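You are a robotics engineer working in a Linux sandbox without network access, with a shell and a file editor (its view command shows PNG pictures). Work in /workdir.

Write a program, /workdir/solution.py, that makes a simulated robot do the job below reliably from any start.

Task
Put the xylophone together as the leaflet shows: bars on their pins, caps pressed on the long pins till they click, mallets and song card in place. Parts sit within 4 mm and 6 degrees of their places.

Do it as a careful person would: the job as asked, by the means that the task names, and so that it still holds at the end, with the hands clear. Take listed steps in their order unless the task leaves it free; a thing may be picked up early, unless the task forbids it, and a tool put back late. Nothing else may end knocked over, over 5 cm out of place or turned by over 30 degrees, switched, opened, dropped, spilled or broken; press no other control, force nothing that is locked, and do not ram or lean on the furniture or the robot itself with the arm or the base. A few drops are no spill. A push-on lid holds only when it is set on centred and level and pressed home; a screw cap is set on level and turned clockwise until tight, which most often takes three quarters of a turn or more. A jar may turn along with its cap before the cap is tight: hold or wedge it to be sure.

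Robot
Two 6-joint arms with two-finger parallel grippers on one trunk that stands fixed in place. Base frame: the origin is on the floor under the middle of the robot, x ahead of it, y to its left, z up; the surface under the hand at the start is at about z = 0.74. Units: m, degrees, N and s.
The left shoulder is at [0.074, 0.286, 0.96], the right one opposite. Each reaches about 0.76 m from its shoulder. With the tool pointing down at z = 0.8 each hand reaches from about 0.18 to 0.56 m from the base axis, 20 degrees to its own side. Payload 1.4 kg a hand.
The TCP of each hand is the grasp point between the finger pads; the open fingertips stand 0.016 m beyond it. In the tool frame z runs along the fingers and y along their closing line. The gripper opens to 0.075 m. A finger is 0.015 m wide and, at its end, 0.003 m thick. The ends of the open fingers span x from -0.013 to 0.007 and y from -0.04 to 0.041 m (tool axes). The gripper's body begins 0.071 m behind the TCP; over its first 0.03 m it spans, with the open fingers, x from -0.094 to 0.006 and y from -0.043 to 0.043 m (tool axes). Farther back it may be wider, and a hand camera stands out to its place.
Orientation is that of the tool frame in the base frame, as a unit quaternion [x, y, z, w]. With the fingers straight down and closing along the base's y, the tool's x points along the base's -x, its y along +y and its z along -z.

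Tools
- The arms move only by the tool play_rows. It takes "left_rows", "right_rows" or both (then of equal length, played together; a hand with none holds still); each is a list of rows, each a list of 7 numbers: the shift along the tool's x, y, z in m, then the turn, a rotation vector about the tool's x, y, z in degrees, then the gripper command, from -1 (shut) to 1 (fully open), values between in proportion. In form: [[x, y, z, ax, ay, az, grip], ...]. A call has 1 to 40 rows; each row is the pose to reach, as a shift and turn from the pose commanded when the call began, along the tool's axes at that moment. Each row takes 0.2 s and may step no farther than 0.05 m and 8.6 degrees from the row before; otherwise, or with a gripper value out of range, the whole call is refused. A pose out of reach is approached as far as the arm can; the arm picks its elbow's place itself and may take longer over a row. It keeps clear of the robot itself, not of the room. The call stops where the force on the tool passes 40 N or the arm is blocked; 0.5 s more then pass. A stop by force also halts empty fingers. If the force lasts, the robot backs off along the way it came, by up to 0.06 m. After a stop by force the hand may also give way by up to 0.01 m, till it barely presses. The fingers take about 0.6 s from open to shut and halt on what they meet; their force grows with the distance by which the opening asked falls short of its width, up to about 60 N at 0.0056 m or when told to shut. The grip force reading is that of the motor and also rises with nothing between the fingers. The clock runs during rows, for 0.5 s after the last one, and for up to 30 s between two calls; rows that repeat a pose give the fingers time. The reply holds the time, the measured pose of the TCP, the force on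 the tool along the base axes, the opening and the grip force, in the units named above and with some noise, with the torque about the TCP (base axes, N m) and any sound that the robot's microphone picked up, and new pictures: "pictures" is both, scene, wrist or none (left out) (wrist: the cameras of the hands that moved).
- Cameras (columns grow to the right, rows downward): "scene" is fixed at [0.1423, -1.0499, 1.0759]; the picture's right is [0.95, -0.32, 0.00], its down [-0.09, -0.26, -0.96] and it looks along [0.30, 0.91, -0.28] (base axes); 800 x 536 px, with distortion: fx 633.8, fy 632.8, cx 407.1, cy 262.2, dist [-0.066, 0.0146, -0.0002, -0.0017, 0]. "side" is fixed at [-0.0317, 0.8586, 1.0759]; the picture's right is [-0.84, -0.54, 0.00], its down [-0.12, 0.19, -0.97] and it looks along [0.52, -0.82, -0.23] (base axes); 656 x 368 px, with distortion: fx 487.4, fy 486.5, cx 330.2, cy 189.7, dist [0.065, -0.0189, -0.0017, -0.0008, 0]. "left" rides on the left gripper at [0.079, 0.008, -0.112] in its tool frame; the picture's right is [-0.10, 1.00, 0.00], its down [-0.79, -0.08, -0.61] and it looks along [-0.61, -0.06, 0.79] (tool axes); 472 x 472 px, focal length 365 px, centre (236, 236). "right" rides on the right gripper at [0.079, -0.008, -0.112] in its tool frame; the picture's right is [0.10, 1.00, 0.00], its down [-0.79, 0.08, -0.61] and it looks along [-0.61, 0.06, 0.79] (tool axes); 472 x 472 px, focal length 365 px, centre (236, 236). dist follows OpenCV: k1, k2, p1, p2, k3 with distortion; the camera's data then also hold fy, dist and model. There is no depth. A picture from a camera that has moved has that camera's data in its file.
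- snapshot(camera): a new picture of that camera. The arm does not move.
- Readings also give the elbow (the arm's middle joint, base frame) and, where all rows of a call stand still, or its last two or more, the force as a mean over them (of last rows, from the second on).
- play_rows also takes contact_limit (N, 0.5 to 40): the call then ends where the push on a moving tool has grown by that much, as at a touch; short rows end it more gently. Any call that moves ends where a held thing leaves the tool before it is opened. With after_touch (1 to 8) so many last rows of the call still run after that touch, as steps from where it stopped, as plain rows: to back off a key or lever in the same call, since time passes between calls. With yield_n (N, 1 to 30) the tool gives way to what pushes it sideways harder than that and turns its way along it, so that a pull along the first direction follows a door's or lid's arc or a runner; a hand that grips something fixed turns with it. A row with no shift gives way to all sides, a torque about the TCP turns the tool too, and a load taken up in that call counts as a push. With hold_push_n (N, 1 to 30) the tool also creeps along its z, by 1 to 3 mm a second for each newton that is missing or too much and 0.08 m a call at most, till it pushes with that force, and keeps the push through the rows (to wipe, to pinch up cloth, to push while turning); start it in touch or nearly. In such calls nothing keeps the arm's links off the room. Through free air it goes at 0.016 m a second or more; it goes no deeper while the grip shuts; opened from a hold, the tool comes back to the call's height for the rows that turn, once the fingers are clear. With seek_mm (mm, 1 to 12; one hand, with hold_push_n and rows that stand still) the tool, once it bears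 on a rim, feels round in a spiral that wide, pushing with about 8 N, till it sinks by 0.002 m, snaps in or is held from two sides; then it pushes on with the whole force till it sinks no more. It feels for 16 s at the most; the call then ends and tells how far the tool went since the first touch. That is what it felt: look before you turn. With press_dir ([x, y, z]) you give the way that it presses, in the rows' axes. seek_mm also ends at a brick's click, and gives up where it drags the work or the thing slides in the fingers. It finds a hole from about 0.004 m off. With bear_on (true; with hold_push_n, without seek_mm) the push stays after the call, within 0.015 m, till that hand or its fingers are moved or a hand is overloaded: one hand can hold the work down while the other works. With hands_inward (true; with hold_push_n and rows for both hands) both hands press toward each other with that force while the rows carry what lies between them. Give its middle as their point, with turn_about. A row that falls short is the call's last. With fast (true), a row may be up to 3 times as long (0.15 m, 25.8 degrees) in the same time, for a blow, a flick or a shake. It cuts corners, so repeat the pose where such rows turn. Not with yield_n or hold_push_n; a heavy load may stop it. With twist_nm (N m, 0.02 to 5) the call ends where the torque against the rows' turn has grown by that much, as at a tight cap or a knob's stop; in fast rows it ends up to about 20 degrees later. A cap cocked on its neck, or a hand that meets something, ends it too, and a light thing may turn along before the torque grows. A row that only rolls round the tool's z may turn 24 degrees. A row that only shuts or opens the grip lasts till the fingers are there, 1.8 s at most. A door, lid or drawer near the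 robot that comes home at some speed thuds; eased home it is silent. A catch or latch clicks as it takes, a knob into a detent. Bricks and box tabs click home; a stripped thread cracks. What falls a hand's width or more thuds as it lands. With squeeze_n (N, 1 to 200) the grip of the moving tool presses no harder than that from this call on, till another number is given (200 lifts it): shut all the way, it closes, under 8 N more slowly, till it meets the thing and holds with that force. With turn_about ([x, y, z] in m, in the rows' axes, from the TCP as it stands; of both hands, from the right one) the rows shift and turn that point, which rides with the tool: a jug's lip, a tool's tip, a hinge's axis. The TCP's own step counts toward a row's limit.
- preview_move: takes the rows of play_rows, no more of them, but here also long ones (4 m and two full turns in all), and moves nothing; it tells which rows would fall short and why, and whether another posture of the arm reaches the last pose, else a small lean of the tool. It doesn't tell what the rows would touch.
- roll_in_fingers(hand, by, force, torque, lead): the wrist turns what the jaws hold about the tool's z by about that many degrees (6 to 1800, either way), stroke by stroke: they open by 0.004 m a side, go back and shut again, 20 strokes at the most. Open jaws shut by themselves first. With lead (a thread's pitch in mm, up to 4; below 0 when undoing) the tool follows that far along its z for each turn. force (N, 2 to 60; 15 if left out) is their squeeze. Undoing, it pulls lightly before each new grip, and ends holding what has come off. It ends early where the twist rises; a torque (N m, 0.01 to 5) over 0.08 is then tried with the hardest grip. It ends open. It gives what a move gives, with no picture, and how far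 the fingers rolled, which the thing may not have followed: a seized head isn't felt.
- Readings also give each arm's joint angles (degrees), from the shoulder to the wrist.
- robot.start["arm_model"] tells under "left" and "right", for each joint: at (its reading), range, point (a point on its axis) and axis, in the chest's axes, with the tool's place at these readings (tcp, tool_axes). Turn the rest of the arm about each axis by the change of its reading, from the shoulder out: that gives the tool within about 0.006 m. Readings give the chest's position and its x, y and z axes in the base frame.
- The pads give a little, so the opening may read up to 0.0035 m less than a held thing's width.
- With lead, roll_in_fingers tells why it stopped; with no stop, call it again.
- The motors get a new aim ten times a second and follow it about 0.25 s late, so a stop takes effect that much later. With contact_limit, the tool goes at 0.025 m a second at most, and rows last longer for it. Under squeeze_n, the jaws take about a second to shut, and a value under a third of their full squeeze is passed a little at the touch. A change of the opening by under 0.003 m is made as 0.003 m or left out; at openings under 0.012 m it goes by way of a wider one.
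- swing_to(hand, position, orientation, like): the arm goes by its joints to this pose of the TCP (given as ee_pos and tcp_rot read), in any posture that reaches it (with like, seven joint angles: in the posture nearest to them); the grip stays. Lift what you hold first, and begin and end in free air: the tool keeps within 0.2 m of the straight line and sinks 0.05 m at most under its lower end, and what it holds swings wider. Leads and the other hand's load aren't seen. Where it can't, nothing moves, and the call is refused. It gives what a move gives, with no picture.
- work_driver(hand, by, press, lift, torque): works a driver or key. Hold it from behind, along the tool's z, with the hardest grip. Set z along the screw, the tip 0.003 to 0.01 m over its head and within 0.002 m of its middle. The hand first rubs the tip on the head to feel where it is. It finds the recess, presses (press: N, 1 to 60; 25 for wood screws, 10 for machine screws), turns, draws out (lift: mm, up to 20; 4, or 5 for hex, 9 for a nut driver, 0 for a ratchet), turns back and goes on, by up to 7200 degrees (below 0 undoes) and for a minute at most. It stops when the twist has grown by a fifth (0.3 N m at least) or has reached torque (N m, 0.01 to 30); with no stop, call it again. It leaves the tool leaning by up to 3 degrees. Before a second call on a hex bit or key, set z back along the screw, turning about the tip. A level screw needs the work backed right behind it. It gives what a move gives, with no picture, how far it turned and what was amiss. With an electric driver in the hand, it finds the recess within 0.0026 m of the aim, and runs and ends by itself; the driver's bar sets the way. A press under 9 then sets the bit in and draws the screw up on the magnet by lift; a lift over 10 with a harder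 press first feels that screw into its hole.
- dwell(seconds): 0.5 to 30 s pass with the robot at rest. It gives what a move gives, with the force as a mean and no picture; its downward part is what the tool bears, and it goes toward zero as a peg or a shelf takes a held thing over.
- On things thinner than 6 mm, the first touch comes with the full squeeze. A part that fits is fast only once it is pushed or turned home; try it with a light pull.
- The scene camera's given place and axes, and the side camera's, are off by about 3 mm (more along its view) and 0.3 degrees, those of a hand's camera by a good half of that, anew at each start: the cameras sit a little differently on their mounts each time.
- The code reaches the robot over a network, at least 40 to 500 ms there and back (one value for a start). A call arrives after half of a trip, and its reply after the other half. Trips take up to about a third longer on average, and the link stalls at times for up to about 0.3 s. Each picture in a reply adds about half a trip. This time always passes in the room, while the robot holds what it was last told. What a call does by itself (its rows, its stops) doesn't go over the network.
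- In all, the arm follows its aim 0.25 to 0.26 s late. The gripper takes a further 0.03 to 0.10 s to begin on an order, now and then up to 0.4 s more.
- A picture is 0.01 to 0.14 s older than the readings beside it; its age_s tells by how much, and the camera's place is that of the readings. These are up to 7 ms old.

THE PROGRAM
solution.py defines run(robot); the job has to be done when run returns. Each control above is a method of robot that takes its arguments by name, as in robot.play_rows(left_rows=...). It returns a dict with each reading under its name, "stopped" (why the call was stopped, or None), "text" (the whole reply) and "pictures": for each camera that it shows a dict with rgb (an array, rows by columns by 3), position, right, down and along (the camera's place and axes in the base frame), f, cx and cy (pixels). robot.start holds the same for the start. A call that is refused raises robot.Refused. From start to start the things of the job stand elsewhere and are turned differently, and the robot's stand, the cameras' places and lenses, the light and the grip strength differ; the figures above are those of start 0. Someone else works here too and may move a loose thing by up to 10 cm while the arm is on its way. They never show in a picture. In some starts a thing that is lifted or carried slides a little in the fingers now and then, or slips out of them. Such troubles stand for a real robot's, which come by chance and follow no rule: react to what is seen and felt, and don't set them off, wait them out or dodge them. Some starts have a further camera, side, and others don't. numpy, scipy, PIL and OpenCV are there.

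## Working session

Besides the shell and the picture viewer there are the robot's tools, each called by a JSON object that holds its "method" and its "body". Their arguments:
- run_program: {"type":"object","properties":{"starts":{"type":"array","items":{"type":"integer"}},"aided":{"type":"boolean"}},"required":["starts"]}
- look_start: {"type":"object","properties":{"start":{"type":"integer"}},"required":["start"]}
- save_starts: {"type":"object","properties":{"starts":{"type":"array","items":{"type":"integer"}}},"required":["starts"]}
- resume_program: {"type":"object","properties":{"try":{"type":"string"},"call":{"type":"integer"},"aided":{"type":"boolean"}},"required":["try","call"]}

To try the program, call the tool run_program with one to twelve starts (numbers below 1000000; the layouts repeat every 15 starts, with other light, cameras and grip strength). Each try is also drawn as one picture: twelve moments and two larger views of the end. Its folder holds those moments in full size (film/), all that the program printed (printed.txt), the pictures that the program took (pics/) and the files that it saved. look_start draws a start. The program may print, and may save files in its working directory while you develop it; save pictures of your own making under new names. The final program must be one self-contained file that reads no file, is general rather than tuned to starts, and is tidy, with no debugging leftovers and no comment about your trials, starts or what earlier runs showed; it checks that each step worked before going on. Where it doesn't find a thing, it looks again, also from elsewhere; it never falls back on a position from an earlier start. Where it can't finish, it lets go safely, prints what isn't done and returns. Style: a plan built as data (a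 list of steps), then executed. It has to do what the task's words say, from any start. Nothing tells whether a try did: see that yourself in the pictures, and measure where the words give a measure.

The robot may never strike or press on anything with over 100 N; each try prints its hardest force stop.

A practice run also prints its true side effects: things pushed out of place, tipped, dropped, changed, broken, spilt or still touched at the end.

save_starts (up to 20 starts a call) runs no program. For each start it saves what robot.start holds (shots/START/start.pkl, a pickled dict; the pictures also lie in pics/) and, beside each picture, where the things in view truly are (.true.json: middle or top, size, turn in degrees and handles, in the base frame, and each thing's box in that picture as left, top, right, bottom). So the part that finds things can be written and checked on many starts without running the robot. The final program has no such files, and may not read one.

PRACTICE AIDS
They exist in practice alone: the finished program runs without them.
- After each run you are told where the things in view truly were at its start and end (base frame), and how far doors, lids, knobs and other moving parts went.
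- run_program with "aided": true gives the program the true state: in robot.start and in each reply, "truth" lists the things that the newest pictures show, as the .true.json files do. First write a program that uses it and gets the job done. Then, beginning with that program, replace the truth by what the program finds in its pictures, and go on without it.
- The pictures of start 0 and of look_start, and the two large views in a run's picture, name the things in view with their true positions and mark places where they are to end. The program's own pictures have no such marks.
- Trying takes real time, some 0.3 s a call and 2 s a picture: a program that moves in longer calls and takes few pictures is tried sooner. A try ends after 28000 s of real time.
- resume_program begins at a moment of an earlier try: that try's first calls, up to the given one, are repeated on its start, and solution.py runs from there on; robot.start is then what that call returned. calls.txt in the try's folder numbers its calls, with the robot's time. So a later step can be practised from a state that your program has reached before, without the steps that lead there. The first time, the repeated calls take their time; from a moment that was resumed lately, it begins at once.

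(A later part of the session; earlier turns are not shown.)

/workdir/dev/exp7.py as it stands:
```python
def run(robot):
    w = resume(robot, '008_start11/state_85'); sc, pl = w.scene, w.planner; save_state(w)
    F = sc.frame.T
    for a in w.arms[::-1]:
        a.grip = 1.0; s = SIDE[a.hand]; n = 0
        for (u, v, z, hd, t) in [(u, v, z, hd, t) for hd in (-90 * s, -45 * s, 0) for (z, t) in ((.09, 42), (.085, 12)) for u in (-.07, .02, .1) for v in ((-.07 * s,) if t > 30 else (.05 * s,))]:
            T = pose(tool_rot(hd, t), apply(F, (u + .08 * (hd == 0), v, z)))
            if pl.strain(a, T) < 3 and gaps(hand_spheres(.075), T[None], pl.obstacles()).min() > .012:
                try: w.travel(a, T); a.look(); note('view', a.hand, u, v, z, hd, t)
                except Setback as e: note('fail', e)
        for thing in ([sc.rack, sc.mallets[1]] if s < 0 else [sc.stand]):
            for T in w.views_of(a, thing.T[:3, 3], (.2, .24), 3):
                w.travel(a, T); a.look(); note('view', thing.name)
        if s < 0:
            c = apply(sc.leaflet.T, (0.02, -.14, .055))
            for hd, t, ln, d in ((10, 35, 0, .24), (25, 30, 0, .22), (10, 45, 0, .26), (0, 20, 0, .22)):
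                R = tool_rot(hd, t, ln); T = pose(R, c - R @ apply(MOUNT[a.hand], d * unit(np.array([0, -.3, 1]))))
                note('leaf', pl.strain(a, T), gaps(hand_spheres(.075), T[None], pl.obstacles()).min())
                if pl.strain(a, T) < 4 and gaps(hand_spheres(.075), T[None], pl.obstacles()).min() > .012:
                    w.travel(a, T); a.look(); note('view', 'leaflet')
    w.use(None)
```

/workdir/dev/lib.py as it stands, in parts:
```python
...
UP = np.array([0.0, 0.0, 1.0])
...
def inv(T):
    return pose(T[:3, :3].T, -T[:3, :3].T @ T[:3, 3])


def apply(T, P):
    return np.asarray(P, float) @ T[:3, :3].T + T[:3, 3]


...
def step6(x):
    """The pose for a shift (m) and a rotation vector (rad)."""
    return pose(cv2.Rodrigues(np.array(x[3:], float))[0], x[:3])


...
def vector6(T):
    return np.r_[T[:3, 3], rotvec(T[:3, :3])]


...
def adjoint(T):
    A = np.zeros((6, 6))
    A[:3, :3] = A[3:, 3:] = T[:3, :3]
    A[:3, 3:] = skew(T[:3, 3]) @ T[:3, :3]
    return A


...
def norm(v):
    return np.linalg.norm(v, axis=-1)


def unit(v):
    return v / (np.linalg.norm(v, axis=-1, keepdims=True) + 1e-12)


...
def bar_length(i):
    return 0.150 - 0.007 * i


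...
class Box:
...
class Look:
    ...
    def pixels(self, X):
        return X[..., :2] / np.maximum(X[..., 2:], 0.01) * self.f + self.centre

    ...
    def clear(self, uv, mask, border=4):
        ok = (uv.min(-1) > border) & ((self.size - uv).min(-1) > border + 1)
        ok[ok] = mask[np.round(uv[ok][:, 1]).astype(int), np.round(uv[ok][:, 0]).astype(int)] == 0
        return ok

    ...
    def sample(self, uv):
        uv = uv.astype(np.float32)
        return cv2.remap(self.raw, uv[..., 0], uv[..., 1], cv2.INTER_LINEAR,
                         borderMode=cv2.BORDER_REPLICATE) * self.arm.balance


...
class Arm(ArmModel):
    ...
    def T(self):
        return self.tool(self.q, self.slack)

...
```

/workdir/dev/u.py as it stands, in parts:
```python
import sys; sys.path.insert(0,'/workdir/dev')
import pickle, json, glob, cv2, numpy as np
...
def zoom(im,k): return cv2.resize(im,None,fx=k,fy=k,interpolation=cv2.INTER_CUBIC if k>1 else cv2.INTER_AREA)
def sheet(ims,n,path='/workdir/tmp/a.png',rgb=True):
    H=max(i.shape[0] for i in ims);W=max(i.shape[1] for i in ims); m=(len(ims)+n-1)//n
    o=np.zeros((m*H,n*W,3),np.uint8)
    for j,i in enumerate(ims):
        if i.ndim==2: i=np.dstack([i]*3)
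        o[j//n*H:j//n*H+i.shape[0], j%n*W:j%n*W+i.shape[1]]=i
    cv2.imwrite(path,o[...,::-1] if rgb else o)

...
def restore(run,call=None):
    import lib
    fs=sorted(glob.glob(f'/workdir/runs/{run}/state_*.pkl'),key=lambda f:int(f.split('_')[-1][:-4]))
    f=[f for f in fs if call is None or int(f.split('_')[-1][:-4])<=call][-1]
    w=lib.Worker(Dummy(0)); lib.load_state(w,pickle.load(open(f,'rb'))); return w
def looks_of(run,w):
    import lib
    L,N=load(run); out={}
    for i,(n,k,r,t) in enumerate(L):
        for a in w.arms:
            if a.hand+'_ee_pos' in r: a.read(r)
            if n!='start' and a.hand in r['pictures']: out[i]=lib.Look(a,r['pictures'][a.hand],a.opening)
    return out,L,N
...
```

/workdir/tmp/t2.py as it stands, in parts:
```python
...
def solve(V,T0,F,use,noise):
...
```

View /workdir/tmp/a.png

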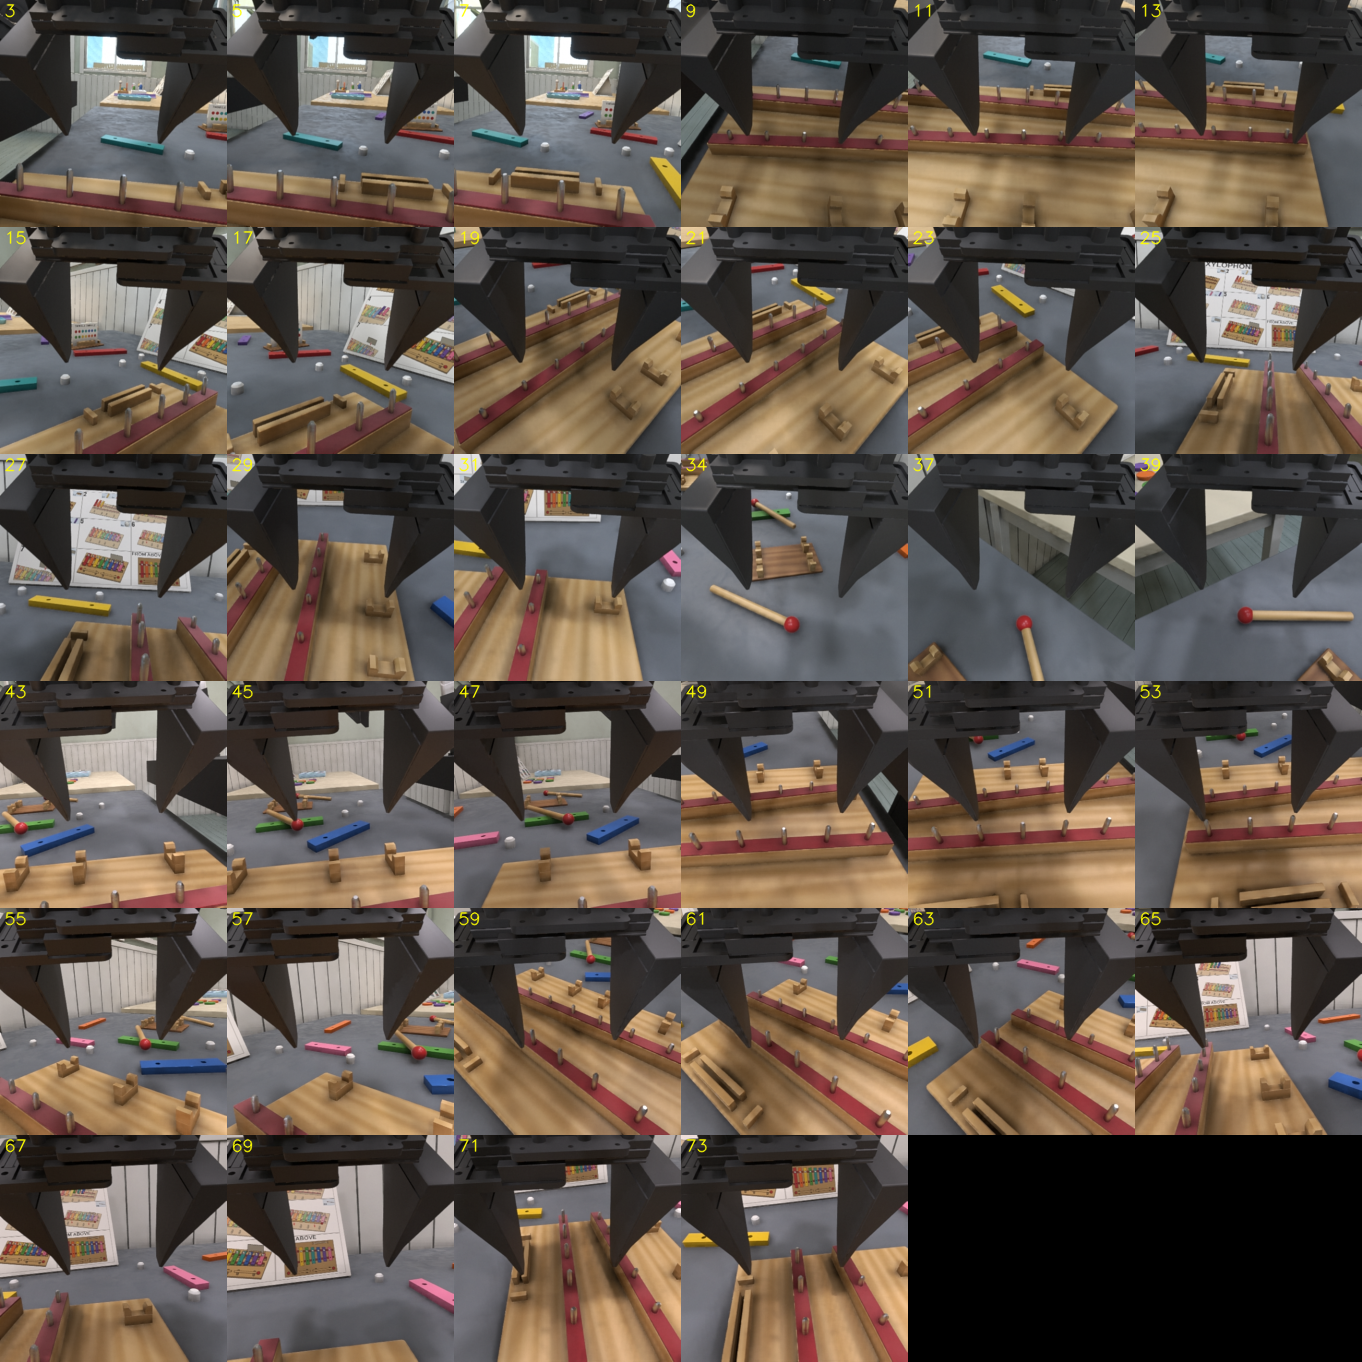

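```bash
cd /workdir && cat > tmp/geo.py <<'EOF'
import sys; sys.path.insert(0,'/workdir/dev')
from u import *; from lib import *
import scipy.sparse as sp, scipy.sparse.linalg as spl
w=restore('009_start11'); K,L,N=looks_of('009_start11',w); w2=restore('008_start11',85); K2,_,_=looks_of('008_start11',w2)
views=[v for i,v in K.items() if not 33<i<41]+[v for i,v in K2.items() if 55<i<86]; names=[i for i in K if not 33<i<41]+[-i for i in K2 if 55<i<86]
F=w.scene.frame.T
G=dict(hb=.0135,rt=.034,ft=.035,fw=.007,rl=.164,rv=.0352,rs=2.805,v0=.015,lp=.058,sp=.0495,pr=.00225,tr=.0012,th=.003,su=.0805,sv=.104,sl=.035,sg=.003,so=.009,st=.028,ei=.052,eo=.058,ew=.009,et=.023,cv=-.093,c1=.03,c2=.126,cw=.005,co=.0135,cg=.0065,cf=.023,ct=.032)
keys=list(G); g=np.array([G[k] for k in keys])
def boxes(G):
    B=[]; bx=lambda x0,x1,y0,y1,z0,z1: B.append(Box(((x0+x1)/2,(y0+y1)/2,(z0+z1)/2),(abs(x1-x0)/2,abs(y1-y0)/2,abs(z1-z0)/2)))
    bx(-.175,.175,-.12,.12,0,G['hb'])
    for s in(-1,1):
        B.append(Box((0,G['v0']+s*G['rv'],(G['hb']+G['ft'])/2),(G['rl'],G['fw'],(G['ft']-G['hb'])/2),-s*G['rs']))
        bx(G['su']-G['sl'],G['su']+G['sl'],G['sv']+s*G['sg'],G['sv']+s*G['so'],G['hb'],G['st'])
        bx(G['su']+s*G['ei'],G['su']+s*G['eo'],G['sv']-G['ew'],G['sv']+G['ew'],G['hb'],G['et'])
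        for u in(G['c1'],G['c2']):
            bx(s*u-G['cw'],s*u+G['cw'],G['cv']-G['cg'],G['cv']+G['cg'],G['hb'],G['cf'])
            for t in(-1,1): bx(s*u-G['cw'],s*u+G['cw'],G['cv']+t*G['cg'],G['cv']+t*G['co'],G['hb'],G['ct'])
    return B
B0=boxes(G); NS=[[max(2,min(40,int(2*b.half[a]/.003))) for a in range(3)] for b in B0]
def model(G,eye):
    P,R,V=[],[],[]
    for b,ns in zip(boxes(G),NS):
        A=b.T[:3,:3].T
        for a in range(3):
            t=((np.arange(ns[a])*2+1)/ns[a]-1)[:,None]*.85
            for s1 in(-1,1):
                for s2 in(-1,1):
                    n1,n2=s1*A[a-1],s2*A[a-2]; p=b.T[:3,3]+t*b.half[a]*A[a]+n1*b.half[a-1]+n2*b.half[a-2]
                    P.append(p); R.append(np.tile(A[a],(len(p),1))); d1,d2=unit(eye-p)@n1,unit(eye-p)@n2
                    V.append((np.maximum(d1,d2)>.1)&~((np.minimum(d1,d2)>-.02)&(np.minimum(d1,d2)<.12)))
    for i in range(8):
        for s in(-1,1):
            c=np.array([-.14+.04*i,G['v0']+s*.28*bar_length(i),0]); top=G['lp' if s>0 else 'sp']; side=unit(np.cross(eye-c,UP)); far=np.cross(side,UP)*np.sign(np.cross(side,UP)@(c-eye))
            for t in(-1,1):
                for z in(.001,.003,.005): P.append([c+t*G['pr']*side+UP*(top-G['th']-z)]); R.append([UP]); V.append([True])
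                P.append([c+t*(G['pr']+G['tr'])/2*side+UP*(top-G['th']/2)]); R.append([unit(UP*G['th']-t*side*(G['pr']-G['tr']))]); V.append([True])
                P.append([c+t*G['tr']*far+UP*top]); R.append([side]); V.append([True])
    return np.concatenate(P),np.concatenate(R),np.concatenate(V)
def hidden(P,eye,B):
    h=np.zeros(len(P),bool)
    for b in B:
        o=apply(inv(b.T),P); d=apply(inv(b.T),eye)-o; hf=b.half-2e-4
        with np.errstate(all='ignore'): t1,t2=(-hf-o)/d,(hf-o)/d
        h|=(np.maximum(np.minimum(t1,t2).max(1),0)<np.minimum(np.maximum(t1,t2).min(1),1))
    return h
Z0=[inv(v.camera)@F for v in views]; Z=[z.copy() for z in Z0]
for it,reach in enumerate((9,7,6,4,3,3,2,2)):
    G=dict(zip(keys,g)); n=len(g); H=np.zeros((n+6*len(views),)*2); b=np.zeros(len(H)); res=[]
    for k,v in enumerate(views):
        eye=inv(Z[k])[:3,3]; P,R,V=model(G,eye); X=apply(Z[k],P); uv=v.pixels(X)
        ok=V&(X[:,2]>.04)&v.clear(uv,v.gripper,6)&~hidden(P,eye,boxes(G))&((X[:,2]<.22)|(np.arange(len(P))<4*sum(NS[0]))|(np.abs(P[:,2]-G['ft'])<1e-6))
        P,R,X,uv=P[ok],R[ok],X[ok],uv[ok]
        if len(P)<10: H[n+6*k:n+6*k+6,n+6*k:n+6*k+6]+=np.eye(6); continue
        nr=unit(v.pixels(apply(Z[k],P+1e-4*R))-uv)[:,::-1]*(1,-1); st=np.arange(-reach-1.5,reach+2,.5); ln=uv[:,None]+st[:,None]*nr[:,None]
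        c=np.log(v.sample(ln)+15); gr=norm(c[:,3:]-c[:,:-3]); sm=(st[3:]+st[:-3])/2; j=np.argmax((gr*(1-.5*(sm/reach)**2))[:,1:-1],1)+1; r=np.arange(len(j))
        a0,a1,a2=gr[r,j-1],gr[r,j],gr[r,j+1]; good=(a1>.12)&(a1>=a0)&(a1>=a2); off=sm[j]+.25*(a0-a2)/(a0-2*a1+a2-1e-9)
        slope=np.c_[nr,-(nr*X[:,:2]).sum(1)/X[:,2]]*v.f/X[:,2:]@Z[k][:3,:3]
        Jg=np.stack([((model(dict(G,**{key:G[key]+1e-5}),eye)[0][ok]-P)*slope).sum(1)/1e-5 for key in keys],1) if it>0 else np.zeros((len(P),n))
        J=np.c_[Jg,slope,np.cross(P,slope)][good]; e=-off[good]; wt=1/(1+(e/max(reach/3,.7))**2)**2; res+=list(e)
        ix=np.r_[np.arange(n),n+6*k+np.arange(6)]; H[np.ix_(ix,ix)]+=J.T@(J*wt[:,None]); b[ix]+=J.T@(wt*e)
        A=adjoint(inv(Z[k])); Pi=np.linalg.inv(A@np.diag([.002**2]*3+[.005**2]*3)@A.T); ix=ix[n:]; H[np.ix_(ix,ix)]+=Pi; b[ix]+=Pi@vector6(inv(Z0[k])@Z[k])
    H[:n,:n]+=np.diag([1e5 if k!='rs' else 1 for k in keys]); d=-np.linalg.solve(H,b); g=g+d[:n]
    for k in range(len(views)): Z[k]=Z[k]@step6(d[n+6*k:][:6])
    print(reach,len(res),np.median(np.abs(res)).round(2),flush=True)
print(' '.join(f'{k}={x*1e3:.2f}' for k,x in zip(keys,g)))
print('frame offset in arm model',np.mean([vector6(inv(a)@c) for a,c in zip(Z0,Z)],0))
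pickle.dump((dict(zip(keys,g)),dict(zip(names,Z))),open('/workdir/tmp/geo.pkl','wb'))
ims=[]
for i in (5,17,55,61):
    k=names.index(i); v=views[k]; o=zoom(v.raw[:200],3); G=dict(zip(keys,g)); eye=inv(Z[k])[:3,3]; P,R,V=model(G,eye); ok=V&~hidden(P,eye,boxes(G))&(apply(Z[k],P)[:,2]>.04)
    for p in v.pixels(apply(Z[k],P[ok])): cv2.circle(o,tuple(np.round(((p+.5)*3-.5)*16).astype(int).tolist()),16,(0,255,255),-1,cv2.LINE_AA,4)
    ims.append(o[::-1,::-1][150:])
sheet(ims,1)
EOF
time python3 tmp/geo.py
```

```text
9 9744 1.69
7 9794 0.73
6 9695 0.43
4 9250 0.35
3 8777 0.3
3 8783 0.29
2 7960 0.25
2 8029 0.24
hb=11.11 rt=34.00 ft=32.60 fw=7.03 rl=165.22 rv=35.43 rs=2829.21 v0=14.91 lp=55.42 sp=46.37 pr=2.39 tr=1.25 th=1.67 su=80.62 sv=105.39 sl=34.76 sg=2.52 so=8.93 st=24.84 ei=52.60 eo=58.21 ew=8.69 et=20.41 cv=-93.69 c1=30.15 c2=125.81 cw=4.95 co=14.07 cg=7.01 cf=20.73 ct=30.03
frame offset in arm model [ 0.0003 -0.0001  0.0003  0.0007  0.0004 -0.0003]
real	1m44.124s
user	1m42.764s
sys	0m0.194s
```

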